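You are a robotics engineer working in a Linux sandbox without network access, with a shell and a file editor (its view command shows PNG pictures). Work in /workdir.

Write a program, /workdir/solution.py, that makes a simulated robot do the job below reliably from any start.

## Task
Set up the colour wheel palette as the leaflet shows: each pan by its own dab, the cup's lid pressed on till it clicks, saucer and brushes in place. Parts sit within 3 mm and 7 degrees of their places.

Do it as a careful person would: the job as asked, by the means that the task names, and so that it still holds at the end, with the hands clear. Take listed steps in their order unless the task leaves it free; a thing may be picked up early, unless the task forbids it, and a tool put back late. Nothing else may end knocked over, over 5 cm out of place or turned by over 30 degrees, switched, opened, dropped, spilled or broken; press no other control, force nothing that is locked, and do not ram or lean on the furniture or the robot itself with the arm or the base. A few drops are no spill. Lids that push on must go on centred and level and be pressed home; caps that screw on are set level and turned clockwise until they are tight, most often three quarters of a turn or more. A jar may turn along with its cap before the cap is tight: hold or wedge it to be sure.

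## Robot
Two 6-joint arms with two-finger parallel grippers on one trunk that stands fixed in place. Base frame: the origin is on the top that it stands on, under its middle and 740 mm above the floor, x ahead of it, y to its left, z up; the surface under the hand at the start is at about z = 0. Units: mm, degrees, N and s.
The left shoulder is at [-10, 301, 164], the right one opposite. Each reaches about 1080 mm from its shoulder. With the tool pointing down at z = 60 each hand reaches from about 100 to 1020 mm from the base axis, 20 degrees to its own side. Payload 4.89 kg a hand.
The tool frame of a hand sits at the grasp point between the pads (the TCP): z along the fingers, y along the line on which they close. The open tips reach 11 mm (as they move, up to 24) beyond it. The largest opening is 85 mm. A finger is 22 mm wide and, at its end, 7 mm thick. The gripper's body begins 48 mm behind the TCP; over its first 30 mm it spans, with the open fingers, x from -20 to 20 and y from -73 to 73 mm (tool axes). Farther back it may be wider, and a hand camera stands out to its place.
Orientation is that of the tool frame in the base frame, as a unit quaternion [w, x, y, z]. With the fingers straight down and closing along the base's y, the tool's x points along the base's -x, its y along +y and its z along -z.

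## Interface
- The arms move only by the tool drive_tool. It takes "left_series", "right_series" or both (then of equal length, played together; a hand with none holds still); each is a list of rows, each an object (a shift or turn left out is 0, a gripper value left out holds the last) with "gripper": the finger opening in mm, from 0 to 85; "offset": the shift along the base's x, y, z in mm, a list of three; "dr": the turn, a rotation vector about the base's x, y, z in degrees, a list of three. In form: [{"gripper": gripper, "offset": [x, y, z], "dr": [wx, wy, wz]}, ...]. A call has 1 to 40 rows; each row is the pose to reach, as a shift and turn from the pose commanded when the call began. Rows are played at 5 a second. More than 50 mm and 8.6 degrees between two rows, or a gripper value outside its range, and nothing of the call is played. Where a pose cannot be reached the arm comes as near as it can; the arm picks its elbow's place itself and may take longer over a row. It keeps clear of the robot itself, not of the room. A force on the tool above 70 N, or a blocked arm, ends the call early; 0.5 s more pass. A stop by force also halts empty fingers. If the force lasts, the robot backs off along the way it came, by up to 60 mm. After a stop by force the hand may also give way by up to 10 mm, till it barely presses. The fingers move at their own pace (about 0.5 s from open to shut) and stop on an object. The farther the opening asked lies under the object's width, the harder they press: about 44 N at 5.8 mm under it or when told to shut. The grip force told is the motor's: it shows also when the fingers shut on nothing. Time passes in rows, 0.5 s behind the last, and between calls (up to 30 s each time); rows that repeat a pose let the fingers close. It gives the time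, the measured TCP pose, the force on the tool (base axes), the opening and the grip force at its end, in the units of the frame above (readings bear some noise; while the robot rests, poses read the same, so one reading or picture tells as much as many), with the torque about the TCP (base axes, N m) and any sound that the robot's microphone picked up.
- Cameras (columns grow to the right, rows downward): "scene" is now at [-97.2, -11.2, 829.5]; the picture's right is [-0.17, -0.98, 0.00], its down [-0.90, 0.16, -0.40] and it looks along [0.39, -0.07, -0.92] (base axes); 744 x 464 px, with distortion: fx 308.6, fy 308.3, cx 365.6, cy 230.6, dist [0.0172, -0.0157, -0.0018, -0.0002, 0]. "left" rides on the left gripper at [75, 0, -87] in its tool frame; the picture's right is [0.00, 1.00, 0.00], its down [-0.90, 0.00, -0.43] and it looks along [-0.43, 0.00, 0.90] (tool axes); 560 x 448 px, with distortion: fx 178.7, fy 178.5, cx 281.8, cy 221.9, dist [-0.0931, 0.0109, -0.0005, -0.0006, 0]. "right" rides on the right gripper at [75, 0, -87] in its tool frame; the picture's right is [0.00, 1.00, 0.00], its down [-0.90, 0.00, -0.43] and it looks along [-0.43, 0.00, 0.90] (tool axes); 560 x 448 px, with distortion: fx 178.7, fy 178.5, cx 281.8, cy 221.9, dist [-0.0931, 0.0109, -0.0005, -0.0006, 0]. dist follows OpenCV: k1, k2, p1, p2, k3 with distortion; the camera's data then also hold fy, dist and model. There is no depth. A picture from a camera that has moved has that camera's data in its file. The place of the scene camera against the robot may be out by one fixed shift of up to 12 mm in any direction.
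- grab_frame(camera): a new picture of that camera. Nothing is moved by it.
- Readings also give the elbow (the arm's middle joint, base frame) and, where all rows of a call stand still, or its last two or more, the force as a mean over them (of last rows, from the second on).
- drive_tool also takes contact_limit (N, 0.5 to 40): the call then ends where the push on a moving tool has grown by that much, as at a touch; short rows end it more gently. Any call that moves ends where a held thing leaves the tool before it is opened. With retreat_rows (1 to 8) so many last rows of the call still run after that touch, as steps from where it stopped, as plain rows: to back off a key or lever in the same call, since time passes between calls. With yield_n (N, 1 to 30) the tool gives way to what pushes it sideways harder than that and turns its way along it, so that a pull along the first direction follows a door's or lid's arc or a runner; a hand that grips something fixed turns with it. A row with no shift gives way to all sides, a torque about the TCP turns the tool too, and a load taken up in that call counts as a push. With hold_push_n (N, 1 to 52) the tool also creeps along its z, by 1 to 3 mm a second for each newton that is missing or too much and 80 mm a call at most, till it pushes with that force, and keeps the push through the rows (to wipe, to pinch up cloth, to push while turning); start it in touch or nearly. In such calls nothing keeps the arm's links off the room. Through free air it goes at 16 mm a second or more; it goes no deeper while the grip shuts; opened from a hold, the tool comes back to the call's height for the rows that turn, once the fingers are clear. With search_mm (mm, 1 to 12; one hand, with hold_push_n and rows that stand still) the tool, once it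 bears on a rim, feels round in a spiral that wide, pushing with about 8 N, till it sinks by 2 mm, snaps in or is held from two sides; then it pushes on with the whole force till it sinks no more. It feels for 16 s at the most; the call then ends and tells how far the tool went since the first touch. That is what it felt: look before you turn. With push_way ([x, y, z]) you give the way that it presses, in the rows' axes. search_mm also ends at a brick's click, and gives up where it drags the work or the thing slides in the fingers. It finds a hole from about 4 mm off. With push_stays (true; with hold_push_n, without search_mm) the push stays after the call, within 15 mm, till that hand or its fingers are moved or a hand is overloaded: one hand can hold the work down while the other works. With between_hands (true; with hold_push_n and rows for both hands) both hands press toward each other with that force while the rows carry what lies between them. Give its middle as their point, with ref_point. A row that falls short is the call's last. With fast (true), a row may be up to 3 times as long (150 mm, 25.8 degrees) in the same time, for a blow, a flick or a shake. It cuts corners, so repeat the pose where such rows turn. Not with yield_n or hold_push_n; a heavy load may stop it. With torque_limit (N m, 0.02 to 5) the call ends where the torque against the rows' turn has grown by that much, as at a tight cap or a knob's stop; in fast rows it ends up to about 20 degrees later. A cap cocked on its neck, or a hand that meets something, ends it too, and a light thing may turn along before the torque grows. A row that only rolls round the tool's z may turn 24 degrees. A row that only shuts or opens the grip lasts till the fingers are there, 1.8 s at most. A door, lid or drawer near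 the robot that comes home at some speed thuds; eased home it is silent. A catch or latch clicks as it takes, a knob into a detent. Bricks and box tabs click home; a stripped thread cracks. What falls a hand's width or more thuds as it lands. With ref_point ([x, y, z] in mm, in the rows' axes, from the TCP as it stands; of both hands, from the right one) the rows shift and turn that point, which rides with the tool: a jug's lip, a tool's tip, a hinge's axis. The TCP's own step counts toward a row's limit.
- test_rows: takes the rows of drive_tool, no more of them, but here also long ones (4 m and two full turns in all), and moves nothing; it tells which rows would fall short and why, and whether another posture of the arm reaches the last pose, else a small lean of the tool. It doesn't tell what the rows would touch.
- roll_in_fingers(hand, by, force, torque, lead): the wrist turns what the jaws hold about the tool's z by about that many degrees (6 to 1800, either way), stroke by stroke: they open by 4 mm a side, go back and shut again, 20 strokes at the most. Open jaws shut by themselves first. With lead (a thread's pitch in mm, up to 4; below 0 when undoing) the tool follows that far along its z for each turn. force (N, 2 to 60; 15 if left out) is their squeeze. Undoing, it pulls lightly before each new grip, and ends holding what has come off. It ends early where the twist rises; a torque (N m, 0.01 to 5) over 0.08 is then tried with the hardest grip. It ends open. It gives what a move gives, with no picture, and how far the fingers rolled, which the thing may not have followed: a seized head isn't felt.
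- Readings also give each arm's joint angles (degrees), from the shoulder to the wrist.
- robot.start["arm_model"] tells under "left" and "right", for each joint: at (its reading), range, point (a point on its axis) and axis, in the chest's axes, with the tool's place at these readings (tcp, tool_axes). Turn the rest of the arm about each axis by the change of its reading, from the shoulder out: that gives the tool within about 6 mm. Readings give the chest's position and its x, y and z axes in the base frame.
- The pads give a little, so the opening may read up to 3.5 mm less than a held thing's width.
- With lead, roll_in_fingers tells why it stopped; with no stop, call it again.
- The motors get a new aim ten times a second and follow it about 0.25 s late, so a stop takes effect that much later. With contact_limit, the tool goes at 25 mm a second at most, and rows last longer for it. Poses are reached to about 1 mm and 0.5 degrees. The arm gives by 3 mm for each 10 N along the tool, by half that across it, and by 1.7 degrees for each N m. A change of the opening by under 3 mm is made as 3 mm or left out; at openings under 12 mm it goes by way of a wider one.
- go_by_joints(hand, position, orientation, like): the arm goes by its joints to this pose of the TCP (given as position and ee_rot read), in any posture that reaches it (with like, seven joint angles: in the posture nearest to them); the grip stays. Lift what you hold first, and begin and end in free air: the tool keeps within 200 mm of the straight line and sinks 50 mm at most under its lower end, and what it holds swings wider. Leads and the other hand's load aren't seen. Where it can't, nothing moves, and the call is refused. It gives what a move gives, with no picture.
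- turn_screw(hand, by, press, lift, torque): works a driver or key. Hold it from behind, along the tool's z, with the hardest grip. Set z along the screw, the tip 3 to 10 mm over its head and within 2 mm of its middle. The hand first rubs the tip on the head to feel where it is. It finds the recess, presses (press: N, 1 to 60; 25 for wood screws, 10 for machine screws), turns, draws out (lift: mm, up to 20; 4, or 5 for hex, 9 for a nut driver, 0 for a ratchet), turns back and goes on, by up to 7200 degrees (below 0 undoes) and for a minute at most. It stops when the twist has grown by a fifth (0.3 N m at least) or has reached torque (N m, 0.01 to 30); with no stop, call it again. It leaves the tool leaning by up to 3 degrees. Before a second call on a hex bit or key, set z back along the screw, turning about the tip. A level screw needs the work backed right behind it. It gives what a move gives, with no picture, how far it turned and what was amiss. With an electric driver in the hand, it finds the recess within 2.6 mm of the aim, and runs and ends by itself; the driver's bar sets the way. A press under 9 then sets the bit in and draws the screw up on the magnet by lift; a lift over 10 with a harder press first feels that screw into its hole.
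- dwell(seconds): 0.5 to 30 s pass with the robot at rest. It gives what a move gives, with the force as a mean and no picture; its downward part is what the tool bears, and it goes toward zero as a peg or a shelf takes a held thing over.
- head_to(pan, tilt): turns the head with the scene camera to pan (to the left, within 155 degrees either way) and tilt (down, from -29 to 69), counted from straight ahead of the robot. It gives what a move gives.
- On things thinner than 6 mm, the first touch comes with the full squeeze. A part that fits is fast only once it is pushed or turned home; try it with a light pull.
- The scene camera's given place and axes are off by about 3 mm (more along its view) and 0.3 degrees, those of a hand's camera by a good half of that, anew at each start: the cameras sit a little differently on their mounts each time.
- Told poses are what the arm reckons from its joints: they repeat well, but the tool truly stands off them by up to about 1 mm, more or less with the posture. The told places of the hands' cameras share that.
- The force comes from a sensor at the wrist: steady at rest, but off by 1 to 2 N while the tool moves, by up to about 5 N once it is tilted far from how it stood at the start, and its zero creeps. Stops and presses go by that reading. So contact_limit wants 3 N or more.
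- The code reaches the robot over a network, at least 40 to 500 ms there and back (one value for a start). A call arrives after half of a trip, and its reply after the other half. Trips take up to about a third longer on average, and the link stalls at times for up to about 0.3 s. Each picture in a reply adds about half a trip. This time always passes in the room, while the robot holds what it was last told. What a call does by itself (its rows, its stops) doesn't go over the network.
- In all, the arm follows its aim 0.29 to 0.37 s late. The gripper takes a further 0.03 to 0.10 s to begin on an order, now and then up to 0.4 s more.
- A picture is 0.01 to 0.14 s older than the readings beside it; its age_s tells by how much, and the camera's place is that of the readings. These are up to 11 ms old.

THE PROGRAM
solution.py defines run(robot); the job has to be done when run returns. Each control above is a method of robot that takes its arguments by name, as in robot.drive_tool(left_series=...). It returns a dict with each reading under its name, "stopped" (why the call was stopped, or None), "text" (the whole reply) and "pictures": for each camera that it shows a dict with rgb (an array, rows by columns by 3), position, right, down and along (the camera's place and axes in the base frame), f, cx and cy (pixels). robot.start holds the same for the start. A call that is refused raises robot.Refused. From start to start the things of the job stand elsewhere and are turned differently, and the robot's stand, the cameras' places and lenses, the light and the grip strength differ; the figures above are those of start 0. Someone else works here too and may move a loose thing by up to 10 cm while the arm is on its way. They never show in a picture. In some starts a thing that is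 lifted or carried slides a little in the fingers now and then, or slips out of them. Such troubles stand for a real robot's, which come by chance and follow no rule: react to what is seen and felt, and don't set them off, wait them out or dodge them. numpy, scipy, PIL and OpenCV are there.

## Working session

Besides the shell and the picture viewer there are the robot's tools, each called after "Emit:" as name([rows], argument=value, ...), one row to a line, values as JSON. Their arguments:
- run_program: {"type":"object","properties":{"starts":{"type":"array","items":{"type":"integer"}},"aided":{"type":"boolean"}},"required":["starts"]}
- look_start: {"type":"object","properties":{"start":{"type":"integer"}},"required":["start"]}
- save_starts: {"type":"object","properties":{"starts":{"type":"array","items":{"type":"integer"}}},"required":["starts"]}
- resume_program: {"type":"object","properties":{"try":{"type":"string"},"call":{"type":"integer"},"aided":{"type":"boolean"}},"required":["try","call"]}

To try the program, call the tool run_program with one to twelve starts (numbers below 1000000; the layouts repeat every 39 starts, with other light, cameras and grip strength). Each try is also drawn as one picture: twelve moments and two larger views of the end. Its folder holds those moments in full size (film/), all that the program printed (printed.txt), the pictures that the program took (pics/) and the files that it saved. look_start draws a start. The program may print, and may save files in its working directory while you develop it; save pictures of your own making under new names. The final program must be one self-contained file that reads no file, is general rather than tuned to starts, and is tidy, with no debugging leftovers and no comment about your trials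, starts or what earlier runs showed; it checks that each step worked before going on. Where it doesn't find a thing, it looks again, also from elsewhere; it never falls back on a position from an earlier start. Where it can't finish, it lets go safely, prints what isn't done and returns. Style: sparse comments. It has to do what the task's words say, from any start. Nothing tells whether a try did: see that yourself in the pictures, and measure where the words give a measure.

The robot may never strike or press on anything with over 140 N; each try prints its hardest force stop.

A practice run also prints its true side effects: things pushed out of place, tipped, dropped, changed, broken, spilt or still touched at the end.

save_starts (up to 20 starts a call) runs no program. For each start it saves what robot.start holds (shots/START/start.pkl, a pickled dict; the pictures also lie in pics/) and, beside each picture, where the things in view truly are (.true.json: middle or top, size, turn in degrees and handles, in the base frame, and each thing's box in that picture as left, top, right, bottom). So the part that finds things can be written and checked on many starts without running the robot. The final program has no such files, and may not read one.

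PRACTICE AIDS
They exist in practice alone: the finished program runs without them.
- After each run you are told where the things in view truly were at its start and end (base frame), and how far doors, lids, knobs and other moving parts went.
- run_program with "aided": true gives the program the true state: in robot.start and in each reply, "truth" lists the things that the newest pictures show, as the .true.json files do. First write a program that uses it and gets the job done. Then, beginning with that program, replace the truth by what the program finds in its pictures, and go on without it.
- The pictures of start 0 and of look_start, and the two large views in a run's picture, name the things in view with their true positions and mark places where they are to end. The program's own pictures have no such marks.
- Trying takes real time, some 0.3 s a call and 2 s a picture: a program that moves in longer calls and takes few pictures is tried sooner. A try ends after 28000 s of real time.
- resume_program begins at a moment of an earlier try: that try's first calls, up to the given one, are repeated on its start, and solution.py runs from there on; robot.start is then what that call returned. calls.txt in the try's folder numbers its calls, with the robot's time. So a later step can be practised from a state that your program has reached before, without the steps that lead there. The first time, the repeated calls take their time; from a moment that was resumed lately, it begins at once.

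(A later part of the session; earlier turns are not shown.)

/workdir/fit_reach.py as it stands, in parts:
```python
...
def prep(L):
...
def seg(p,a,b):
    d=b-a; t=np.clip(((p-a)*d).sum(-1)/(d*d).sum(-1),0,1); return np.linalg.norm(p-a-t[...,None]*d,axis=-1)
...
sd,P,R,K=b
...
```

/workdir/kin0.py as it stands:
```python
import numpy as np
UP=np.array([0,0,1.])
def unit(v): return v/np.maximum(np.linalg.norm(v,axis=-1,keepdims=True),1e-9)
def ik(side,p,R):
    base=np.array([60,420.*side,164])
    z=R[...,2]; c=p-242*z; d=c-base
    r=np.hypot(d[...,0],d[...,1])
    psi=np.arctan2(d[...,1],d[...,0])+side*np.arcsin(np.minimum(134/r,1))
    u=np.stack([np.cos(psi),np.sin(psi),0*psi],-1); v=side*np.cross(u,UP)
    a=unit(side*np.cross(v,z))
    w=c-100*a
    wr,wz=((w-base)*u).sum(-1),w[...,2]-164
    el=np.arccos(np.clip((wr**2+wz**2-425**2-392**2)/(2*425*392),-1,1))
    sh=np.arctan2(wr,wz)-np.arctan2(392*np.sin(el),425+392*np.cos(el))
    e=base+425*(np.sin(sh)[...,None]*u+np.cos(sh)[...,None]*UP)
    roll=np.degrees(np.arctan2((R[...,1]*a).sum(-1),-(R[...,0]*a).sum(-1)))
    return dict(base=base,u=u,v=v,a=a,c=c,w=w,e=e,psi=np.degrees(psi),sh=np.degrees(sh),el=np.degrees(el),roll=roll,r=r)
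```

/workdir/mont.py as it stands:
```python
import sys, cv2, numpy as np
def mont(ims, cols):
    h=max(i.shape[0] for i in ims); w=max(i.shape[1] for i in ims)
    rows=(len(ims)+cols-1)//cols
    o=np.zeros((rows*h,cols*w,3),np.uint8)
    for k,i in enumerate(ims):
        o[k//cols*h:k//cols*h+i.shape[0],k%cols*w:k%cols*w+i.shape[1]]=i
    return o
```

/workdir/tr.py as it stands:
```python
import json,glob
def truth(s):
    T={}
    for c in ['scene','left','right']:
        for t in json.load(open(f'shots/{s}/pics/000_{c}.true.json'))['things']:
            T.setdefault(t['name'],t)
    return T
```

View /workdir/tmp/a.png

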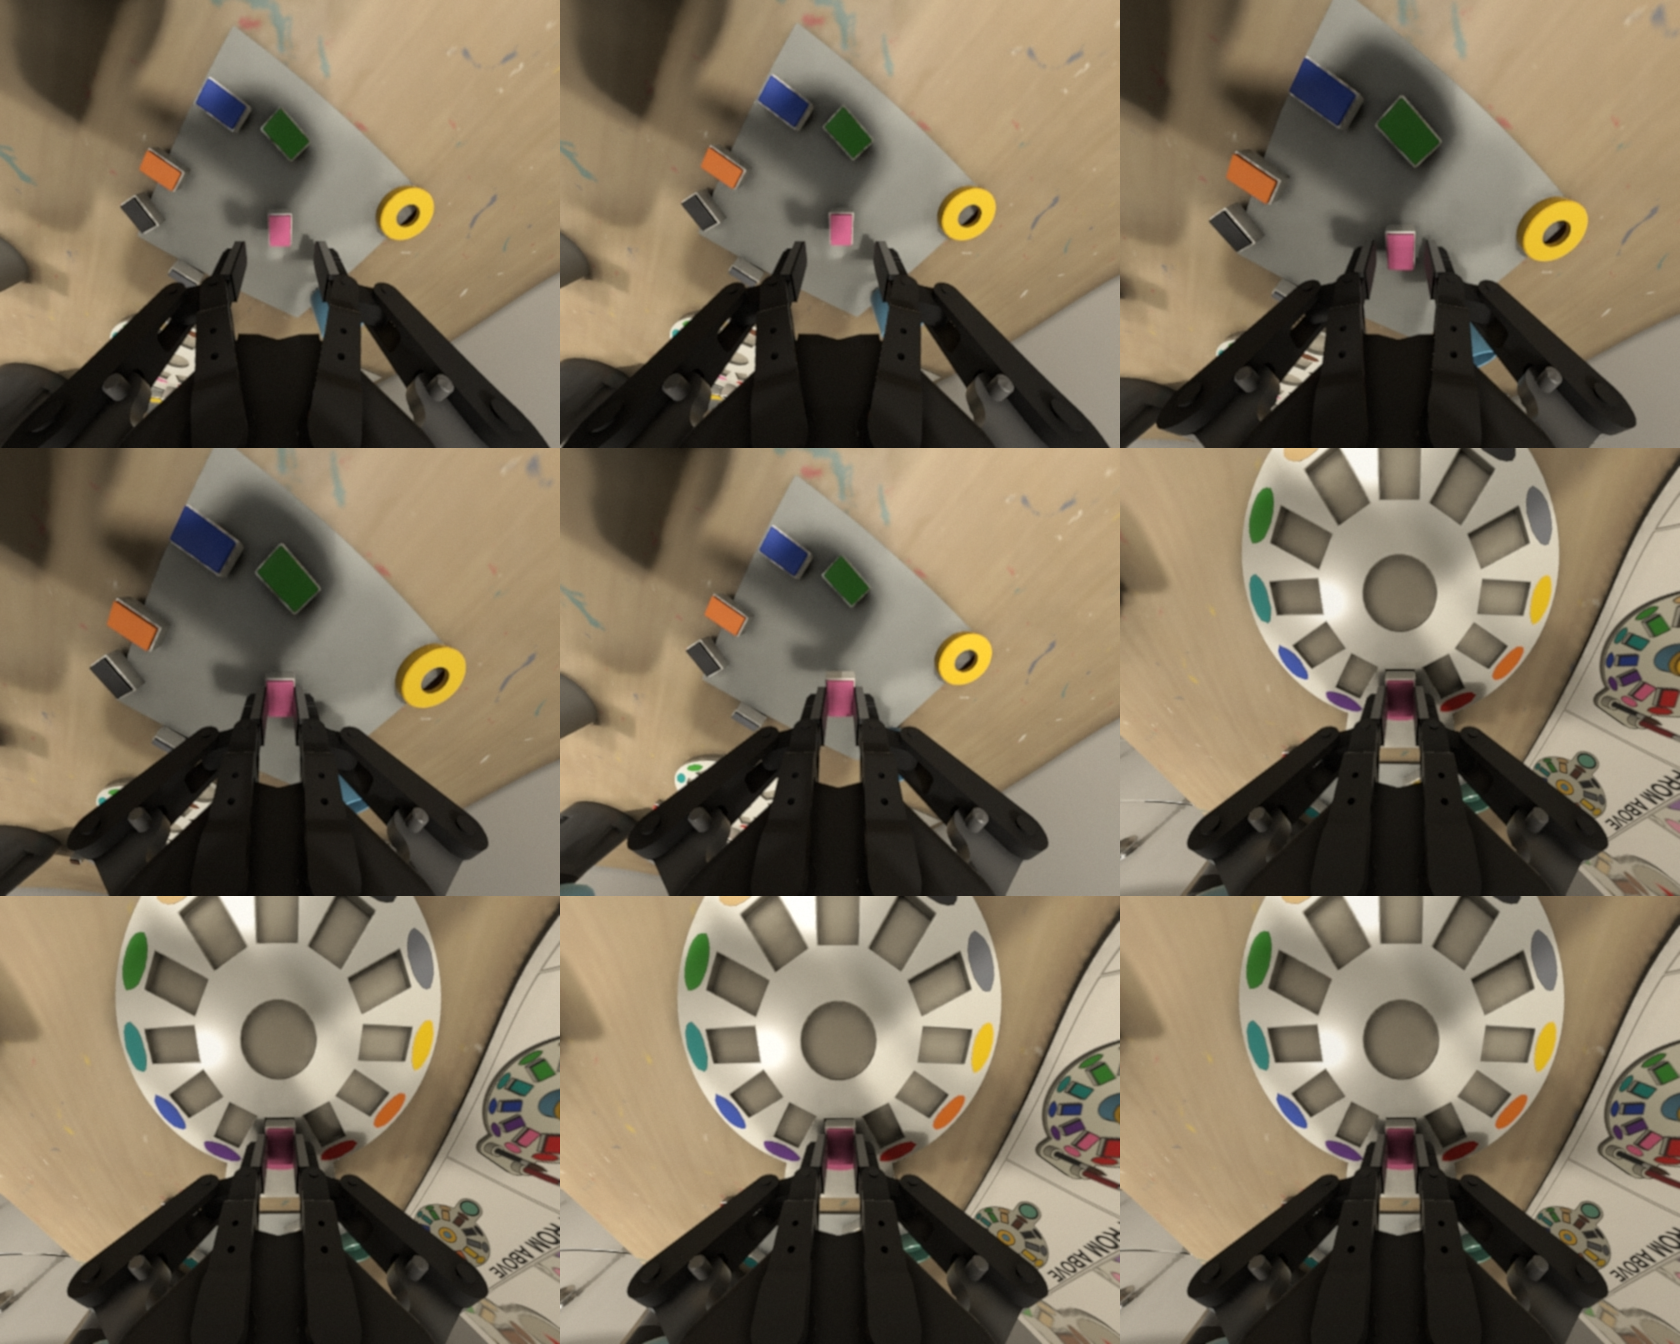

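```bash
cd /workdir; mkdir -p src; cat > fit_reach2.py <<'E'
import pickle,numpy as np
exec(open('fit_reach.py').read().split("names=")[0])
def tip(w): return np.sqrt(57.15**2-(w/2-5)**2)-32.6
def tool(w):
    t=tip(w);S=[]
    for s in (-1,1):
        S+=[(x,s*(w/2+3.5),t-d,4.2) for x in (-7.5,7.5) for d in (3.5,14)]
        S+=[(0,s*(w/2+8),t-27,11),(0,s*(w/2+18),t-48,17),(0,s*50,-72,21)]
    return np.array(S+[(0,0,-76,28),(0,0,-115,42),(0,0,-158,45),(0,0,-200,45)])
T=tool(85)
def clear(x,sd,P,R,K):
    S=[(P+R@t[:3],t[3]) for t in T]+[(P+R@[x[0],0,-x[1]],x[2]),(K['c'],45),(K['c']+K['a']*35,45),(K['w'],x[3])]
    b=K['base'];v=K['v'];e=K['e']
    def cyl(p,c,r,top):
        a=np.hypot(*(p-c)[:,:2].T)-r;z=p[:,2]-top
        return np.hypot(np.maximum(a,0),np.maximum(z,0))+np.minimum(np.maximum(a,z),0)
    return np.array([[cyl(p,b,x[4],x[5])-r,cyl(p,b,x[6],x[7])-r,seg(p,b+v*x[8],b+v*x[9])-r-x[10],seg(p,b+v*x[17],e+v*x[17])-r-x[11],cyl(p,b*0,x[12],x[13])-r,seg(p,b*0+[x[14],0,0],b*0+[x[15],0,800])-r-x[16]] for p,r in S])
x0=np.array([76,111,28,58, 100,70,85,230, 60,150,63,83, 55,50, 0,-100,20,138.])
b=prep(B);f=prep(free)
def res(x):
    return np.r_[clear(x,*b).min((0,1)),np.minimum(clear(x,*f).min((0,1)),0)*.5,(x-x0)*.05]
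x=x0
for sc in (10,3): x=least_squares(res,x,loss='soft_l1',f_scale=sc).x
print(x.round(0))
c=clear(x,*b);m=c.min((0,1));print(np.percentile(m,[0,1,5,25,50,75,95,99,100]).round(1))
print(np.percentile(clear(x,*f).min((0,1)),[0,.1,1,5]).round(1))
i=c.reshape(-1,len(m)).argmin(0)
for k in np.unique(i): print(k//6,k%6,(i==k).sum(),np.percentile(m[i==k],[0,10,50,90,100]).round(0))
E
time python3 fit_reach2.py
python3 - <<'E'
import pickle,numpy as np
from tr import truth
for s in range(0,39,4):
    d=pickle.load(open(f'shots/{s}/start.pkl','rb'))
    print(s,d['chest position'],d['arm_model']['left']['point'][0],d['arm_model']['right']['point'][0],d['left_position'],d['right_position'],d['head pan, tilt'],truth(s)['colour wheel palette'])
E
```

```text
[  76.  108.   22.   53.  102.   74.   84.  217.   60.  150.   63.   88.
   54.   51.  101. -327.   -7.  137.]
[-15.5  -9.2  -4.9  -1.7   0.    1.9   4.3   7.2  19.6]
[-20.4  -7.8   3.7   9. ]
0 0 26 [-10.  -7.  -2.   4.   5.]
0 1 13 [-16.  -4.   1.   5.   9.]
0 3 6 [-4. -3. -0.  2.  3.]
0 4 4 [-1. -1.  0.  2.  2.]
2 0 23 [-5. -3.  1.  4.  4.]
2 1 6 [-8. -4.  1.  4.  4.]
2 3 20 [-6. -4. -1.  2.  3.]
2 4 5 [-3. -3. -1.  1.  1.]
4 0 2 [3. 3. 3. 3. 3.]
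4 4 5 [-4. -3. -1.  1.  2.]
4 5 3 [-3. -3. -2.  1.  2.]
5 0 4 [-3. -3. -2.  3.  4.]
5 1 4 [-1. -1.  1.  3.  4.]
5 3 32 [-8. -4. -0.  4.  5.]
5 5 1 [-2. -2. -2. -2. -2.]
6 3 12 [-3. -2.  1.  4.  5.]
6 5 1 [7. 7. 7. 7. 7.]
7 0 18 [-4. -3.  1.  5.  7.]
7 1 8 [-4. -3.  1.  3.  3.]
7 3 8 [-5. -4. -1.  2.  3.]
7 4 7 [-2. -1.  1.  4.  4.]
9 0 39 [-11.  -5.   0.   4.   5.]
9 1 11 [-15. -12.   2.   3.   4.]
9 3 21 [-4. -3.  0.  2.  6.]
9 4 12 [-2. -2.  1.  2.  3.]
9 5 1 [12. 12. 12. 12. 12.]
11 0 1 [6. 6. 6. 6. 6.]
11 1 3 [-4. -3. -2.  5.  7.]
11 4 8 [-3. -3. -1.  3.  3.]
11 5 4 [-1. -0. -0.  4.  6.]
12 0 4 [-3. -3. -2. -0.  0.]
12 1 9 [-8. -8. -2.  0.  1.]
12 3 45 [-8. -4. -0.  3.  5.]
12 4 1 [-4. -4. -4. -4. -4.]
12 5 6 [-5. -4. -2. 11. 20.]
13 3 10 [-1. -0.  4.  7. 17.]
15 3 1 [19. 19. 19. 19. 19.]
18 1 1 [4. 4. 4. 4. 4.]
18 3 60 [-8. -3.  0.  2.  6.]
18 5 7 [-6. -3.  2.  4.  6.]
21 3 117 [-4. -2.  0.  2.  5.]
0 [-0.1, -0.1, 164.1] [60.0, 420.0, 0.0] [60.0, -420.0, 0.0] [474.9, 19.7, 287.2] [464.3, -465.4, 274.7] [-10.1, 66.4] {'name': 'colour wheel palette', 'centre': [226.0, -9.0, 18.0], 'size': [311.0, 220.0, 36.0], 'yaw': -1.0, 'tilt': 0, 'foot_top_z': [0.0, 36.0], 'box': [305, 193, 384, 294]}
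4 [-0.1, 0.2, 164.0] [60.0, 420.0, 0.0] [60.0, -420.0, 0.0] [474.5, -21.7, 268.4] [301.5, -774.8, 297.6] [-9.3, 63.4] {'name': 'colour wheel palette', 'centre': [309.0, -87.0, 18.0], 'size': [311.0, 220.0, 36.0], 'yaw': -88.0, 'tilt': 0, 'foot_top_z': [0.0, 36.0], 'box': [303, 190, 438, 277]}
8 [0.0, -0.0, 164.0] [60.0, 420.0, 0.0] [60.0, -420.0, 0.0] [472.3, -46.8, 275.8] [376.2, -460.9, 345.6] [-12.0, 62.1] {'name': 'colour wheel palette', 'centre': [302.0, -70.0, 18.0], 'size': [311.0, 220.0, 36.0], 'yaw': -90.0, 'tilt': 0, 'foot_top_z': [0.0, 36.0], 'box': [290, 207, 421, 292]}
12 [-0.1, 0.2, 163.9] [60.0, 420.0, 0.0] [60.0, -420.0, 0.0] [388.1, -8.7, 343.5] [158.0, -799.0, 304.1] [-12.7, 63.6] {'name': 'colour wheel palette', 'centre': [310.0, -110.0, 18.0], 'size': [311.0, 220.0, 36.0], 'yaw': 99.0, 'tilt': 0, 'foot_top_z': [0.0, 36.0], 'box': [313, 196, 421, 267]}
16 [-0.0, -0.0, 163.9] [60.0, 420.0, 0.0] [60.0, -420.0, 0.0] [560.1, -31.3, 319.5] [163.5, -803.7, 276.9] [-10.2, 61.9] {'name': 'colour wheel palette', 'centre': [317.0, -104.0, 18.0], 'size': [311.0, 220.0, 36.0], 'yaw': -91.0, 'tilt': 0, 'foot_top_z': [0.0, 36.0], 'box': [309, 200, 433, 279]}
20 [0.1, 0.0, 164.1] [60.0, 420.0, 0.0] [60.0, -420.0, 0.0] [556.4, 70.5, 326.7] [479.3, -377.3, 253.8] [-9.1, 62.8] {'name': 'colour wheel palette', 'centre': [312.0, -1.0, 18.0], 'size': [311.0, 220.0, 36.0], 'yaw': -88.0, 'tilt': 0, 'foot_top_z': [0.0, 36.0], 'box': [269, 198, 405, 285]}
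24 [-0.1, 0.0, 164.0] [60.0, 420.0, 0.0] [60.0, -420.0, 0.0] [552.8, 99.2, 304.9] [538.9, -427.0, 349.7] [-8.0, 65.1] {'name': 'colour wheel palette', 'centre': [274.0, 8.0, 18.0], 'size': [311.0, 220.0, 36.0], 'yaw': -5.0, 'tilt': 0, 'foot_top_z': [0.0, 36.0], 'box': [302, 185, 382, 292]}
28 [0.0, 0.1, 163.9] [60.0, 420.0, 0.0] [60.0, -420.0, 0.0] [559.2, -45.5, 305.3] [543.9, -527.9, 306.2] [-0.3, 62.2] {'name': 'colour wheel palette', 'centre': [253.0, -40.0, 18.0], 'size': [311.0, 220.0, 36.0], 'yaw': -11.0, 'tilt': 0, 'foot_top_z': [0.0, 36.0], 'box': [341, 208, 418, 312]}
32 [-0.1, 0.0, 164.2] [60.0, 420.0, 0.0] [60.0, -420.0, 0.0] [385.1, -51.4, 326.8] [306.7, -778.9, 256.4] [-5.9, 64.3] {'name': 'colour wheel palette', 'centre': [302.0, -70.0, 18.0], 'size': [311.0, 220.0, 36.0], 'yaw': -90.0, 'tilt': 0, 'foot_top_z': [0.0, 36.0], 'box': [324, 197, 433, 267]}
36 [-0.0, -0.0, 163.9] [60.0, 420.0, 0.0] [60.0, -420.0, 0.0] [474.8, 3.9, 268.7] [515.9, -604.0, 342.0] [2.2, 65.0] {'name': 'colour wheel palette', 'centre': [302.0, -20.0, 18.0], 'size': [311.0, 220.0, 36.0], 'yaw': -90.0, 'tilt': 0, 'foot_top_z': [0.0, 36.0], 'box': [325, 193, 431, 261]}
real	0m25.691s
user	0m26.511s
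sys	0m1.749s
```

```bash
cd /workdir; cat > src/a_geom.py <<'E'
"""Sets up the colour wheel palette: twelve pans, the cup with its lid, the saucer and two brushes."""
import cv2
import numpy as np
from scipy.optimize import least_squares
from scipy.spatial.transform import Rotation

UP = np.array([0., 0., 1.])
DOWN = np.diag([-1., 1., -1.])


# ---------------------------------------------------------------- geometry

def norm(v):
    return np.linalg.norm(v, axis=-1)


def unit(v):
    return v / np.maximum(norm(v), 1e-9)[..., None]


def dot(a, b):
    return (a * b).sum(-1)


def rotation(v):
    return Rotation.from_rotvec(np.array(v, float), degrees=True).as_matrix()


def rotvec(R):
    return Rotation.from_matrix(R).as_rotvec(degrees=True)


def yawed(angle):
    return rotation(np.multiply.outer(angle, UP))


def frame(p=(0, 0, 0), R=np.eye(3)):
    p = np.asarray(p, float)
    T = np.zeros(np.broadcast_shapes(p.shape[:-1], R.shape[:-2]) + (4, 4))
    T[..., :3, :3], T[..., :3, 3], T[..., 3, 3] = R, p, 1
    return T


def inverse(T):
    return np.linalg.inv(T)


def apply(T, points):
    return np.asarray(points, float) @ T[:3, :3].T + T[:3, 3]


def shifted(T, by):
    return frame(T[..., :3, 3] + by, T[..., :3, :3])


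def angle_between(a, b):
    return np.degrees(np.arccos(np.clip(dot(unit(a), unit(b)), -1, 1)))


def swing(a, b):
    """Rotation vector of the shortest turn from direction a to direction b."""
    return unit(np.cross(a, b)) * angle_between(a, b)


def heading(v):
    return np.degrees(np.arctan2(v[..., 1], v[..., 0]))


def wrap(angle, period=360):
    return (angle + period / 2) % period - period / 2


def tool_pose(q):
    """Pose from (x, y, z, yaw, lean about x, lean about y); all zero angles point straight down."""
    q = np.asarray(q, float)
    lean = rotation(q[..., [4, 5, 5]] * [1, 1, 0])
    return frame(q[..., :3], lean @ yawed(q[..., 3]) @ DOWN)


def ring(radius, z=0., count=24):
    a = np.arange(count) * 2 * np.pi / count
    return np.c_[radius * np.cos(a), radius * np.sin(a), np.full(count, float(z))]


# ---------------------------------------------------------------- robot model

def fingertip(width):
    """How far the fingertips reach beyond the TCP at this opening."""
    return np.sqrt(57.15 ** 2 - (width / 2 - 5) ** 2) - 32.6


def hand_balls(width):
    """The hand with its camera as balls (x, y, z, radius) in the tool frame."""
    tip, half = fingertip(width), width / 2
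    balls = [(0, 0, -76, 28), (0, 0, -115, 42), (0, 0, -158, 45), (0, 0, -200, 45), (76, 0, -108, 26)]
    for s in (-1, 1):
        balls += [(x, s * (half + 3.5), tip - back, 4.2) for x in (-7.5, 0, 7.5) for back in (3.5, 14)]
        balls += [(0, s * (half + 8), tip - 27, 11), (0, s * (half + 18), tip - 48, 17), (0, s * 50, -72, 21)]
    return np.array(balls, float)


def segment_distance(p, a, b):
    t = np.clip(dot(p - a, b - a) / dot(b - a, b - a), 0, 1)
    return norm(p - a - t[..., None] * (b - a))


def block(at, top, radius=0., half=(0., 0.), yaw=0.):
    """An upright obstacle whose footprint is a rectangle grown by radius."""
    return (at[0], at[1], np.cos(np.radians(yaw)), np.sin(np.radians(yaw)), half[0], half[1], radius, top)


def block_distance(p, blocks):
    x, y, c, s, hx, hy, radius, top = np.array(blocks, np.float32).T
    p = p.astype(np.float32)
    dx, dy, dz = p[..., :1] - x, p[..., 1:2] - y, p[..., 2:] - top
    u, v = abs(dx * c + dy * s) - hx, abs(dy * c - dx * s) - hy
    side = np.hypot(np.maximum(u, 0), np.maximum(v, 0)) + np.minimum(np.maximum(u, v), 0) - radius
    return (np.hypot(np.maximum(side, 0), np.maximum(dz, 0)) + np.minimum(np.maximum(side, dz), 0)).min(-1)


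class Posture:
    """Where the links of one arm (side 1 left, -1 right) are for an array of tool poses."""

    def __init__(self, side, T):
        x, y, z, p = (T[:, :3, k] for k in range(4))
        base = np.array([60., 420. * side, 164.])
        flange = p - 242 * z
        span = norm((flange - base)[:, :2])
        self.pan = heading(flange - base) + side * np.degrees(np.arcsin(np.minimum(134 / span, 1)))
        out = yawed(self.pan)[:, :, 0]
        inward = side * np.cross(out, UP)
        axis = unit(side * np.cross(inward, z))
        wrist = flange - 100 * axis
        reach, height = dot(wrist - base, out), wrist[:, 2] - base[2]
        bend = np.arccos(np.clip((reach ** 2 + height ** 2 - 425 ** 2 - 392 ** 2) / (2 * 425 * 392), -1, 1))
        lift = np.arctan2(reach, height) - np.arctan2(392 * np.sin(bend), 425 + 392 * np.cos(bend))
        elbow = base + 425 * (np.sin(lift)[:, None] * out + np.cos(lift)[:, None] * UP)
        self.roll = np.degrees(np.arctan2(dot(y, axis), -dot(x, axis)))
        self.room = 6 * np.min([172 - abs(self.roll), 163 - np.degrees(bend), np.degrees(bend) - 10,
                                (span - 140) / 6, 70 - abs(angle_between(z, inward) - 90)], 0)
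        fore = wrist - 127 * inward
        self.wrist = np.stack([flange, flange + 35 * axis, wrist], 1)
        self.forearm = np.stack([wrist - 64 * inward] + [fore + t * (elbow - fore) for t in (0, .2, .4, .6, .8)], 1)
        self.bars = [(base + 60 * inward, base + 150 * inward, 63), (base + 137 * inward, elbow + 137 * inward, 88)]


STAND = [block((60, y), top, radius) for y in (-420, 420) for top, radius in ((76, 103), (217, 85))]
STAND += [block((0, 0), 52, 55), block((0, 0), 170, 28)]
MAST = np.array([[10., 0, 100], [-100., 0, 830]])
E
cat > src/c_arm.py <<'E'


# ---------------------------------------------------------------- moving

class Trouble(Exception):
    """A step did not work; the caller looks again and retries."""


class Arm:
    def __init__(self, job, name, side):
        self.job, self.robot, self.name, self.side = job, job.robot, name, side
        self.width = 85.
        self.load = np.zeros((0, 4))
        self.camera_shift = np.zeros(3)

    def reading(self, key):
        return self.job.state[f'{self.name}_{key}']

    @property
    def pose(self):
        w, x, y, z = self.reading('ee_rot')
        return frame(self.reading('position'), Rotation.from_quat([x, y, z, w]).as_matrix())

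    @property
    def other(self):
        return next(arm for arm in self.job.arms if arm is not self)

    def coords(self, T):
        """Inverse of tool_pose, with the yaw unwound to the turn that the wrist really has."""
        lean = swing(-UP, T[:3, 2])
        yaw = heading((rotation(-lean) @ T[:3, :3] @ DOWN)[:, 0])
        posture = Posture(self.side, T[None])
        wound = posture.pan[0] - posture.roll[0]
        return np.r_[T[:3, 3], wound + wrap(yaw - wound), lean[:2]]

    def balls(self, T, width, load):
        local = np.vstack([hand_balls(width), load])
        posture = Posture(self.side, T)
        hand = T[:, None, :3, 3] + local[:, :3] @ T[:, :3, :3].transpose(0, 2, 1)
        centres = np.concatenate([hand, posture.wrist, posture.forearm], 1)
        return centres, np.r_[local[:, 3], 45, 45, 53, [52] * 6], posture

    def clearance(self, T, blocks, width=None, load=None):
        """For each pose, the least room to the robot itself, to the furniture and to the blocks."""
        T = np.reshape(T, (-1, 4, 4))
        p, r, posture = self.balls(T, self.width if width is None else width, self.load if load is None else load)
        own = [(segment_distance(p[:, :-6], a[:, None], b[:, None]) - r[:-6] - size).min(1)
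               for a, b, size in posture.bars]
        q, sizes, away = self.other.balls(self.other.pose[None], self.other.width, self.other.load)
        big, theirs = r > 15, sizes > 15
        near = [(norm(p[:, big, None] - q[0, theirs]) - r[big, None] - sizes[theirs]).min((1, 2)) - 15]
        near += [(segment_distance(p, a[0], b[0]) - r - size).min(1) - 15 for a, b, size in away.bars]
        fixed = np.minimum(segment_distance(p, *MAST) - 20, block_distance(p, STAND)) - 2
        around = np.minimum(self.job.furniture_distance(p), block_distance(p, blocks))
        return np.min([posture.room, np.min(own, 0) - 2, *near, (np.minimum(fixed, around) - r).min(1)], 0)

    def rows(self, poses, width=None):
        start = self.pose
        grip = {} if width is None else {'gripper': float(width)}
        return [{'offset': (T[:3, 3] - start[:3, 3]).tolist(),
                 'dr': rotvec(T[:3, :3] @ start[:3, :3].T).tolist(), **grip} for T in poses]

    def drive(self, rows, **options):
        try:
            self.job.state = self.robot.drive_tool(**{self.name + '_series': rows}, **options)
        except self.robot.Refused as refusal:
            raise Trouble(f'move refused: {refusal}')
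        return self.job.state['stopped']

    def off(self, T):
        return norm(self.pose[:3, 3] - T[:3, 3]), norm(rotvec(self.pose[:3, :3] @ T[:3, :3].T))

    def reaches(self, poses):
        poses = poses[np.unique(np.linspace(0, len(poses) - 1, 30).round().astype(int))]
        try:
            reply = self.robot.test_rows(**{self.name + '_series': self.rows(poses)})
        except self.robot.Refused:
            return False
        return 'fall short' not in reply['text']

    @staticmethod
    def sample(corners, step, turn=7.5):
        """Poses along straight legs through the corners, at most step and turn apart."""
        path = []
        for a, b in zip(corners, corners[1:]):
            d = b - a
            count = max(norm(d[:3]) / step, np.hypot(d[3], norm(d[4:])) / turn)
            if count > .02:
                path.append(np.linspace(a, b, int(count) + 2)[1:])
        return [tool_pose(leg) for leg in path or [corners[-1][None]]]

    def routes(self, a, b):
        """Ever more roundabout ways from a to b, as lists of corners."""
        def lifted(q, z, straight):
            back = UP if straight else -tool_pose(q)[:3, 2]
            return np.r_[q[:3] + back * max(z - q[2], 0) / max(back[2], .5), q[3:]]

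        yield [a, b]
        heights = [z for z in (80, 120, 160, 200, 250, 310) if z > min(a[2], b[2]) + 10] or [0]
        for z in heights:
            yield [a, lifted(b, z, False), b]
            yield [a, lifted(a, z, False), b]
            for straight in (False, True):
                yield [a, lifted(a, z, straight), lifted(b, z, straight), b]
        rng = np.random.default_rng(0)
        for k in range(260):
            ends = [lifted(q, q[2] + rng.uniform(0, 40 + k), rng.random() < .4) for q in (a, b)]
            hub = ends[0] + rng.uniform(0, 1, 6) * (ends[1] - ends[0])
            hub[:3] = rng.uniform(250, 470), hub[1] + rng.normal() * (30 + k / 3), rng.uniform(80, 130 + k)
            hub[4:] *= rng.random()
            yield [a, ends[0], hub, ends[1], b]

    def plan(self, goal, width, margin=14.):
        """Routes to the goal, best first; near its ends a route may be as tight as they are."""
        a, b = self.coords(self.pose), self.coords(goal)
        blocks = self.job.blocks()
        ends = self.clearance(tool_pose([a, b]), blocks, width)
        found, good = [], 0
        for corners in self.routes(a, b):
            path = np.concatenate(self.sample(corners, 14., 7.5))
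            gone = np.cumsum(np.r_[0, norm(np.diff(path[:, :3, 3], axis=0))])
            wanted = np.minimum(margin, np.minimum(ends[0] - 1 + gone / 5, ends[1] - 1 + (gone[-1] - gone) / 5))
            lack = max((wanted - self.clearance(path, blocks, width)).max(), 0)
            if lack < margin - 4:
                effort = sum(len(leg) + 1 for leg in self.sample(corners, 45.))
                found.append((effort + 10 * lack, len(found), corners))
                good += lack == 0
                if good >= (1 if len(corners) < 5 else 4):
                    break
        return [corners for _, _, corners in sorted(found)]

    def travel(self, goal, width=None):
        """Goes round all known obstacles to the goal, and brings the fingers to width on the way."""
        for corners in self.plan(goal, self.width if width is None else max(width, self.width))[:5]:
            legs = self.sample(corners, 36. if len(self.load) else 46.)
            if self.reaches(np.concatenate(legs)):
                break
        else:
            raise Trouble('no clear way')
        poses = []
        for leg in legs:
            if len(leg) > 1:
                last = self.coords(leg[-2]) * .3 + self.coords(leg[-1]) * .7
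                leg = np.insert(leg, -1, tool_pose(last), 0)
            poses += list(leg)
        while poses:
            count, start = 0, self.pose[:3, :3]
            while count < min(len(poses), 40) and norm(rotvec(poses[count][:3, :3] @ start.T)) < 165:
                count += 1
            stopped = self.drive(self.rows(poses[:count], width))
            self.width = self.width if width is None else width
            if stopped or self.off(poses[count - 1])[0] > 6:
                raise Trouble(f'stopped on the way: {stopped}')
            poses = poses[count:]

    def line(self, goal, step=15., width=None, **options):
        """A straight move; returns why it was stopped, if it was."""
        poses = self.sample([self.coords(self.pose), self.coords(goal)], step, 5.)[0]
        stopped = self.drive(self.rows(poses, width), **options)
        self.width = self.width if width is None else width
        return stopped

    def settle(self, goal):
        for _ in range(2):
            shift, turn = self.off(goal)
            if shift > .8 or turn > .6:
                self.line(goal)

    def fingers(self, width):
        self.drive([{'gripper': float(width)}] * 2)
        self.width = max(width, self.reading('opening'))

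    def look(self):
        picture = self.robot.grab_frame(camera=self.name)['pictures'][self.name]
        return View(picture, self)
E
cat > t_feas.py <<'E'
exec(open('src/a_geom.py').read());exec(open('src/c_arm.py').read())
from tr import truth
import time
class J:
    robot=None
    def __init__(s):
        s.state={'left_position':[430,400,300],'left_ee_rot':[0,0,1,0],'right_position':[480,-520,280],'right_ee_rot':[0,0,1,0]}
        s.arms=[Arm(s,'left',1),Arm(s,'right',-1)]
    def furniture_distance(s,p):
        x,y,z=p[...,0],p[...,1]-s.y0,p[...,2]
        return np.min([np.max([(440+.55*z-x)*.87,z-270,abs(y)-235],0),700-x,np.max([545-y,z-240,190-x],0),z],0)
def grip(turn,lean,w,low,roll=0):
    R=rotation([0,lean,0])@DOWN;sn=np.sin(np.radians(lean))
    F=np.array([-11*sn,0,low+11*abs(sn)])
    return frame(R=yawed(turn))@frame([0,0,10],rotation([roll,0,0]))@frame(F-fingertip(w)*R[:,2]-[0,0,10],R)
out=[]
for s in range(39):
    T=truth(s);j=J();j.y0=T['colour wheel palette']['centre'][1]
    for n,t in T.items():
        if 'pan' not in n: continue
        B=[]
        for m,u in T.items():
            if m==n: continue
            if 'pan' in m: B.append(block(u['centre'],u['foot_top_z'][1],0,(17,11),u['yaw']))
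            elif 'brush' in m: B+=[block(u['centre'],148,9),block(u['centre'],40,22)]
            elif 'cup' in m: B.append(block(u['centre'],55,26))
        c=np.array(t['centre']);arm=j.arms[0 if c[1]>j.y0 else 1]
        P=frame(c-[0,0,8],yawed(t['yaw']))
        res=[]
        for rolls in ([0],[-12,12]):
            best=None
            for lean in sorted(range(-30,66,5),key=abs):
                for turn in (0,90,180,270):
                  for roll in rolls:
                    w=22 if turn%180==0 else 34
                    G=P@grip(turn,lean,w-2,8 if abs(lean)<=15 else 4,roll)
                    cl=arm.clearance(np.array([G@frame([0,0,-d]) for d in (0,20,45,70)]),B,w+14).min()
                    if cl>2 and best is None: best=(lean,turn,round(cl))
                if best: break
            res.append(best)
            if best: break
        out.append((s,n,round(np.hypot(c[0]-60,abs(c[1])-420)),t['tilt'],res))
import collections
print(collections.Counter(o[4][0] and o[4][0][0] for o in out))
for o in out:
    if o[4][0] is None or abs(o[4][0][0])>=45: print(o)
E
time python3 t_feas.py
```

```text
Counter({0: 176, -5: 71, -10: 48, -15: 44, -20: 27, -25: 23, 5: 20, None: 16, 20: 8, 10: 7, -30: 5, 25: 5, 15: 5, 35: 3, 30: 2, 45: 1, 40: 1})
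(8, 'brown paint pan', 123, 0, [None, None])
(8, 'beige paint pan', 228, 0, [None, (0, 0, 10)])
(9, 'brown paint pan', 126, 0, [None, None])
(10, 'teal paint pan', 132, 17, [None, (-25, 0, 2)])
(11, 'beige paint pan', 281, 0, [None, None])
(12, 'purple paint pan', 245, 0, [(45, 90, 2)])
(16, 'beige paint pan', 265, 0, [None, (0, 0, 3)])
(18, 'purple paint pan', 291, 0, [None, (-5, 270, 3)])
(20, 'beige paint pan', 219, 0, [None, None])
(27, 'brown paint pan', 119, 19, [None, None])
(28, 'beige paint pan', 269, 0, [None, (0, 90, 5)])
(29, 'brown paint pan', 122, 13, [None, None])
(30, 'purple paint pan', 245, 0, [None, (-5, 180, 8)])
(32, 'teal paint pan', 124, 16, [None, None])
(32, 'beige paint pan', 262, 0, [None, (0, 0, 10)])
(34, 'purple paint pan', 269, 0, [None, (0, 90, 10)])
(35, 'brown paint pan', 120, 12, [None, None])
real	0m11.093s
user	0m10.484s
sys	0m0.253s
```

```bash
cd /workdir; cat > v1.py <<'E'
import pickle,numpy as np,cv2
from mont import mont
from cam import Cam
L=pickle.load(open('runs/008_start3/log.pkl','rb'))
for i,l in enumerate(L): print(i,l['hand'],l['pose'],l['opening'])
cv2.imwrite('tmp/a.png',mont([L[i]['pic']['rgb'][...,::-1] for i in (0,2,8,19,22,23,25,27,29)],3))
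E
python3 v1.py
```

```text
0 left ([364.8, 255.0, 100.4], [-0.001, 0.0, 1.0, 0.0]) 70.5
1 left ([365.1, 254.9, 80.5], [0.0, -0.001, 1.0, 0.002]) 70.5
2 left ([365.2, 254.9, 52.3], [0.0, 0.004, 1.0, 0.002]) 47.2
3 left ([364.4, 254.7, 91.9], [0.001, 0.004, 1.0, 0.002]) 47.2
4 left ([329.9, -38.3, 65.9], [0.001, -0.001, 1.0, -0.001]) 47.2
5 left ([329.0, -39.1, 57.3], [0.0, -0.001, 1.0, 0.0]) 47.2
6 left ([328.5, -37.0, 55.5], [-0.003, -0.024, 1.0, -0.007]) 47.2
7 left ([328.3, -37.1, 100.3], [-0.003, -0.024, 1.0, -0.009]) 70.5
8 left ([379.5, 339.5, 110.0], [-0.002, 0.0, 1.0, -0.003]) 70.5
9 left ([380.6, 340.0, 60.3], [0.002, 0.0, 1.0, 0.005]) 70.0
10 left ([380.0, 340.1, 31.2], [-0.001, 0.0, 1.0, -0.004]) 52.5
11 left ([379.4, 340.0, 75.5], [-0.002, 0.0, 1.0, -0.003]) 52.5
12 right ([340.3, -90.0, 109.7], [0.327, -0.626, 0.629, 0.324]) 85.2
13 left ([329.1, -39.6, 100.8], [0.001, 0.0, 1.0, 0.001]) 52.5
14 left ([329.3, -40.0, 78.4], [0.001, 0.0, 1.0, 0.001]) 52.5
15 left ([331.2, -40.3, 74.6], [-0.008, -0.002, 1.0, 0.01]) 52.5
16 left ([330.5, -41.2, 66.2], [-0.008, -0.002, 1.0, 0.01]) 52.5
17 left ([330.0, -40.5, 35.9], [-0.008, -0.002, 1.0, 0.01]) 52.5
18 left ([329.6, -40.3, 73.4], [-0.008, -0.002, 1.0, 0.01]) 70.5
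19 right ([378.9, -260.2, 220.1], [-0.001, 0.001, 1.0, 0.0]) 85.2
20 right ([378.9, -260.2, 220.1], [-0.001, 0.001, 1.0, 0.0]) 85.2
21 right ([378.9, -260.2, 220.1], [-0.001, 0.001, 1.0, 0.0]) 85.2
22 right ([329.3, -199.8, 120.1], [0.121, 0.697, 0.696, -0.12]) 85.2
23 right ([325.7, -193.3, 79.7], [-0.002, 0.707, 0.707, 0.001]) 85.2
24 right ([325.3, -232.7, 69.7], [-0.002, 0.707, 0.707, 0.002]) 85.2
25 right ([364.0, -388.9, 199.4], [-0.003, 0.706, 0.708, 0.001]) 40.5
26 right ([364.3, -388.7, 150.2], [0.003, 0.707, 0.708, -0.001]) 40.5
27 right ([363.4, -388.9, 112.3], [0.0, 0.706, 0.708, 0.002]) 10.5
28 right ([363.4, -388.8, 157.0], [0.0, 0.706, 0.708, 0.002]) 10.5
29 right ([294.2, -161.6, 146.1], [-0.003, 0.706, 0.708, 0.0]) 10.5
30 right ([294.1, -161.9, 115.4], [-0.003, 0.706, 0.708, 0.001]) 10.5
31 right ([294.3, -160.9, 113.8], [0.0, 0.706, 0.708, 0.002]) 10.5
32 right ([294.3, -160.9, 113.8], [-0.001, 0.706, 0.708, 0.001]) 40.5
33 right ([293.5, -160.8, 200.6], [-0.001, 0.706, 0.708, 0.003]) 40.5
34 right ([360.3, -327.0, 200.1], [-0.002, 0.706, 0.708, 0.002]) 40.5
35 right ([359.9, -327.3, 150.0], [-0.001, 0.709, 0.705, -0.005]) 40.5
36 right ([360.2, -326.7, 112.2], [-0.001, 0.706, 0.708, 0.002]) 15.2
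37 right ([359.8, -326.5, 156.8], [-0.001, 0.706, 0.708, 0.002]) 15.2
38 right ([359.2, -163.2, 146.4], [-0.001, 0.709, 0.705, 0.002]) 15.2
39 right ([359.9, -163.5, 141.9], [-0.001, 0.709, 0.705, 0.002]) 15.2
40 right ([364.6, -161.7, 137.3], [-0.003, 0.706, 0.708, 0.002]) 11.5
41 right ([364.7, -161.7, 137.3], [-0.002, 0.706, 0.708, 0.003]) 39.5
42 right ([364.9, -162.7, 224.9], [-0.002, 0.706, 0.708, 0.003]) 39.5
```

View /workdir/tmp/a.png

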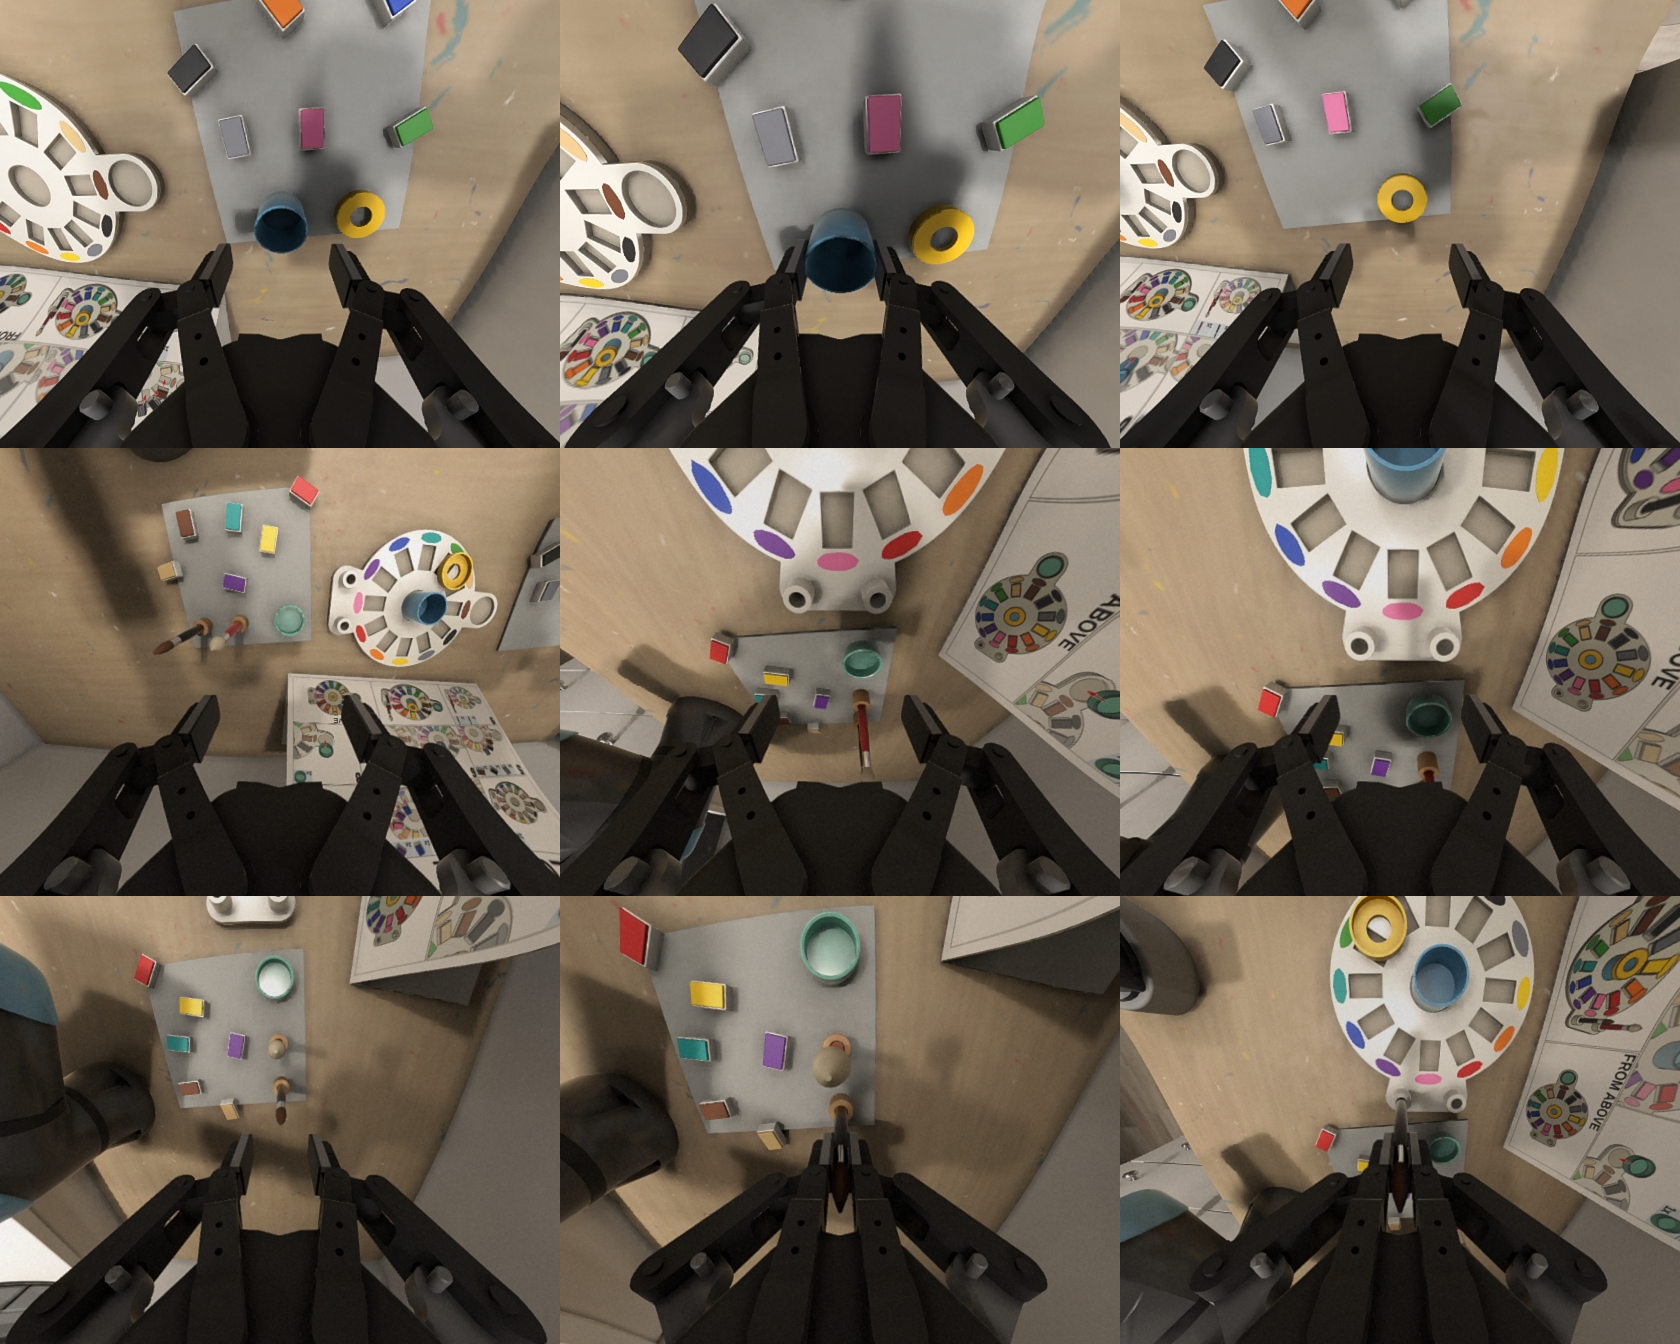

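```bash
cd /workdir; cat > t_feas2.py <<'E'
exec(open('t_feas.py').read().split('out=[]')[0])
for s,n in [(8,'brown'),(9,'brown'),(10,'teal'),(27,'brown'),(29,'brown'),(32,'teal'),(35,'brown'),(11,'beige'),(20,'beige'),(8,'beige'),(12,'purple'),(16,'beige'),(18,'purple'),(30,'purple'),(34,'purple')]:
    n+=' paint pan'
    T=truth(s);j=J();j.y0=T['colour wheel palette']['centre'][1];t=T[n]
    B=[]
    for m,u in T.items():
        if m==n: continue
        if 'pan' in m: B.append(block(u['centre'],u['foot_top_z'][1],0,(17,11),u['yaw']))
        elif 'brush' in m: B+=[block(u['centre'],148,8),block(u['centre'],34,12)]
    c=np.array(t['centre']);arm=j.arms[1];P=frame(c-[0,0,8],yawed(t['yaw']))
    print(s,n,c,t['yaw'],'radial dir',round(heading(c-[60,-420,0])),[ (round(norm(c[:2]-u['centre'][:2]))) for m,u in T.items() if 'brush' in m])
    for rolls,mis in (([0],[0]),([-20,-10,10,20],[0]),([0],[-20,-10,10,20])):
        R=[]
        for lean in range(-40,66,5):
            for turn in (0,90,180,270):
                for roll in rolls:
                  for m in mis:
                    w=22 if turn%180==0 else 34
                    G=P@grip(turn+m,lean,w-2,4,roll)
                    cl=arm.clearance(np.array([G@frame([0,0,-d]) for d in (0,20,45)]),B,w+10+abs(m)/2)
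                    R.append((round(cl.min(),1),lean,turn,roll,m,cl.round().tolist()))
        print('   ',max(R))
E
time python3 t_feas2.py
```

```text
8 brown paint pan [ 173. -469.   14.] 50.0 radial dir -23 [191, 172]
    (np.float64(0.7), 65, 270, 0, 0, [1.0, 19.0, 22.0])
    (np.float64(1.0), 60, 270, -20, 0, [1.0, 11.0, 11.0])
    (np.float64(9.1), 65, 270, 0, 20, [9.0, 20.0, 17.0])
9 brown paint pan [ 185. -405.   14.] 53.0 radial dir 7 [191, 177]
    (np.float64(-3.5), 65, 0, 0, 0, [-4.0, 7.0, 14.0])
    (np.float64(0.3), 65, 0, 20, 0, [0.0, 12.0, 18.0])
    (np.float64(0.9), 65, 270, 0, 20, [1.0, 10.0, 13.0])
10 teal paint pan [ 172. -350.   11.] -100.0 radial dir 32 [191, 195]
    (np.float64(2.4), 65, 180, 0, 0, [2.0, 16.0, 27.0])
    (np.float64(4.2), 65, 180, 10, 0, [4.0, 13.0, 23.0])
    (np.float64(6.3), -25, 270, 0, 20, [6.0, 15.0, 20.0])
27 brown paint pan [ 179. -421.   14.] -150.0 radial dir 0 [203, 185]
    (np.float64(-7.9), 30, 180, 0, 0, [-8.0, 1.0, 13.0])
    (np.float64(-6.2), 40, 180, 20, 0, [-6.0, 1.0, -3.0])
    (np.float64(-1.4), 40, 180, 0, -20, [-1.0, 11.0, 13.0])
29 brown paint pan [ 181. -435.   12.] -72.0 radial dir -7 [208, 186]
    (np.float64(-4.9), 30, 90, 0, 0, [-5.0, 5.0, 17.0])
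    (np.float64(-3.5), 45, 90, 20, 0, [-4.0, 4.0, 1.0])
    (np.float64(5.7), 45, 90, 0, -20, [6.0, 13.0, 9.0])
32 teal paint pan [ 176. -375.   13.] 150.0 radial dir 21 [186, 198]
    (np.float64(-6.1), -35, 0, 0, 0, [-6.0, -2.0, -5.0])
    (np.float64(-3.1), -35, 0, 20, 0, [-3.0, 9.0, 4.0])
    (np.float64(1.9), 65, 270, 0, -20, [2.0, 7.0, 8.0])
35 brown paint pan [ 179. -437.   12.] -139.0 radial dir -8 [211, 188]
    (np.float64(-10.1), 45, 180, 0, 0, [-10.0, 0.0, 14.0])
    (np.float64(-7.0), 40, 180, 20, 0, [-7.0, 2.0, -2.0])
    (np.float64(-3.1), 65, 90, 0, 20, [-3.0, 15.0, 19.0])
11 beige paint pan [ 326. -510.   14.] -113.0 radial dir -19 [86, 39]
    (np.float64(5.4), -10, 180, 0, 0, [5.0, 9.0, 17.0])
    (np.float64(5.7), 65, 0, 10, 0, [6.0, 16.0, 26.0])
    (np.float64(12.3), 40, 0, 0, -20, [12.0, 24.0, 18.0])
20 beige paint pan [ 279. -419.   14.] -74.0 radial dir 0 [93, 50]
    (np.float64(0.6), 60, 0, 0, 0, [1.0, 12.0, 23.0])
    (np.float64(7.4), 65, 180, 10, 0, [7.0, 15.0, 18.0])
    (np.float64(7.8), 65, 0, 0, -20, [8.0, 14.0, 30.0])
8 beige paint pan [ 282. -474.   14.] 44.0 radial dir -14 [110, 68]
    (np.float64(1.0), 60, 270, 0, 0, [1.0, 13.0, 26.0])
    (np.float64(7.5), -15, 0, 10, 0, [8.0, 11.0, 10.0])
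    (np.float64(12.9), 50, 270, 0, -20, [13.0, 23.0, 34.0])
12 purple paint pan [ 305. -414.   14.] -8.0 radial dir 1 [60, 98]
    (np.float64(11.9), 40, 90, 0, 0, [12.0, 21.0, 32.0])
    (np.float64(7.5), 40, 90, 10, 0, [7.0, 16.0, 27.0])
    (np.float64(12.5), 40, 90, 0, 10, [13.0, 22.0, 37.0])
16 beige paint pan [ 319. -475.   14.] 148.0 radial dir -12 [61, 47]
    (np.float64(4.9), 65, 90, 0, 0, [5.0, 11.0, 25.0])
    (np.float64(3.9), 5, 180, 20, 0, [4.0, 8.0, 9.0])
    (np.float64(1.8), 65, 90, 0, -10, [2.0, 2.0, 4.0])
18 purple paint pan [ 335. -326.   14.] 83.0 radial dir 19 [38, 72]
    (np.float64(-0.9), -5, 270, 0, 0, [-1.0, 6.0, 14.0])
    (np.float64(6.9), -10, 270, -10, 0, [7.0, 20.0, 28.0])
    (np.float64(1.7), -10, 270, 0, -20, [2.0, 12.0, 24.0])
30 purple paint pan [ 305. -414.   14.] -159.0 radial dir 1 [60, 98]
    (np.float64(1.5), 5, 180, 0, 0, [2.0, 6.0, 9.0])
    (np.float64(7.3), -20, 90, -10, 0, [7.0, 23.0, 33.0])
    (np.float64(12.3), 55, 270, 0, -20, [12.0, 23.0, 37.0])
34 purple paint pan [ 312. -325.   14.] -83.0 radial dir 21 [50, 85]
    (np.float64(11.4), 45, 180, 0, 0, [11.0, 19.0, 33.0])
    (np.float64(8.0), 45, 180, 10, 0, [8.0, 15.0, 29.0])
    (np.float64(10.7), 65, 180, 0, 10, [11.0, 19.0, 28.0])
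real	0m12.016s
user	0m11.953s
sys	0m0.055s
```

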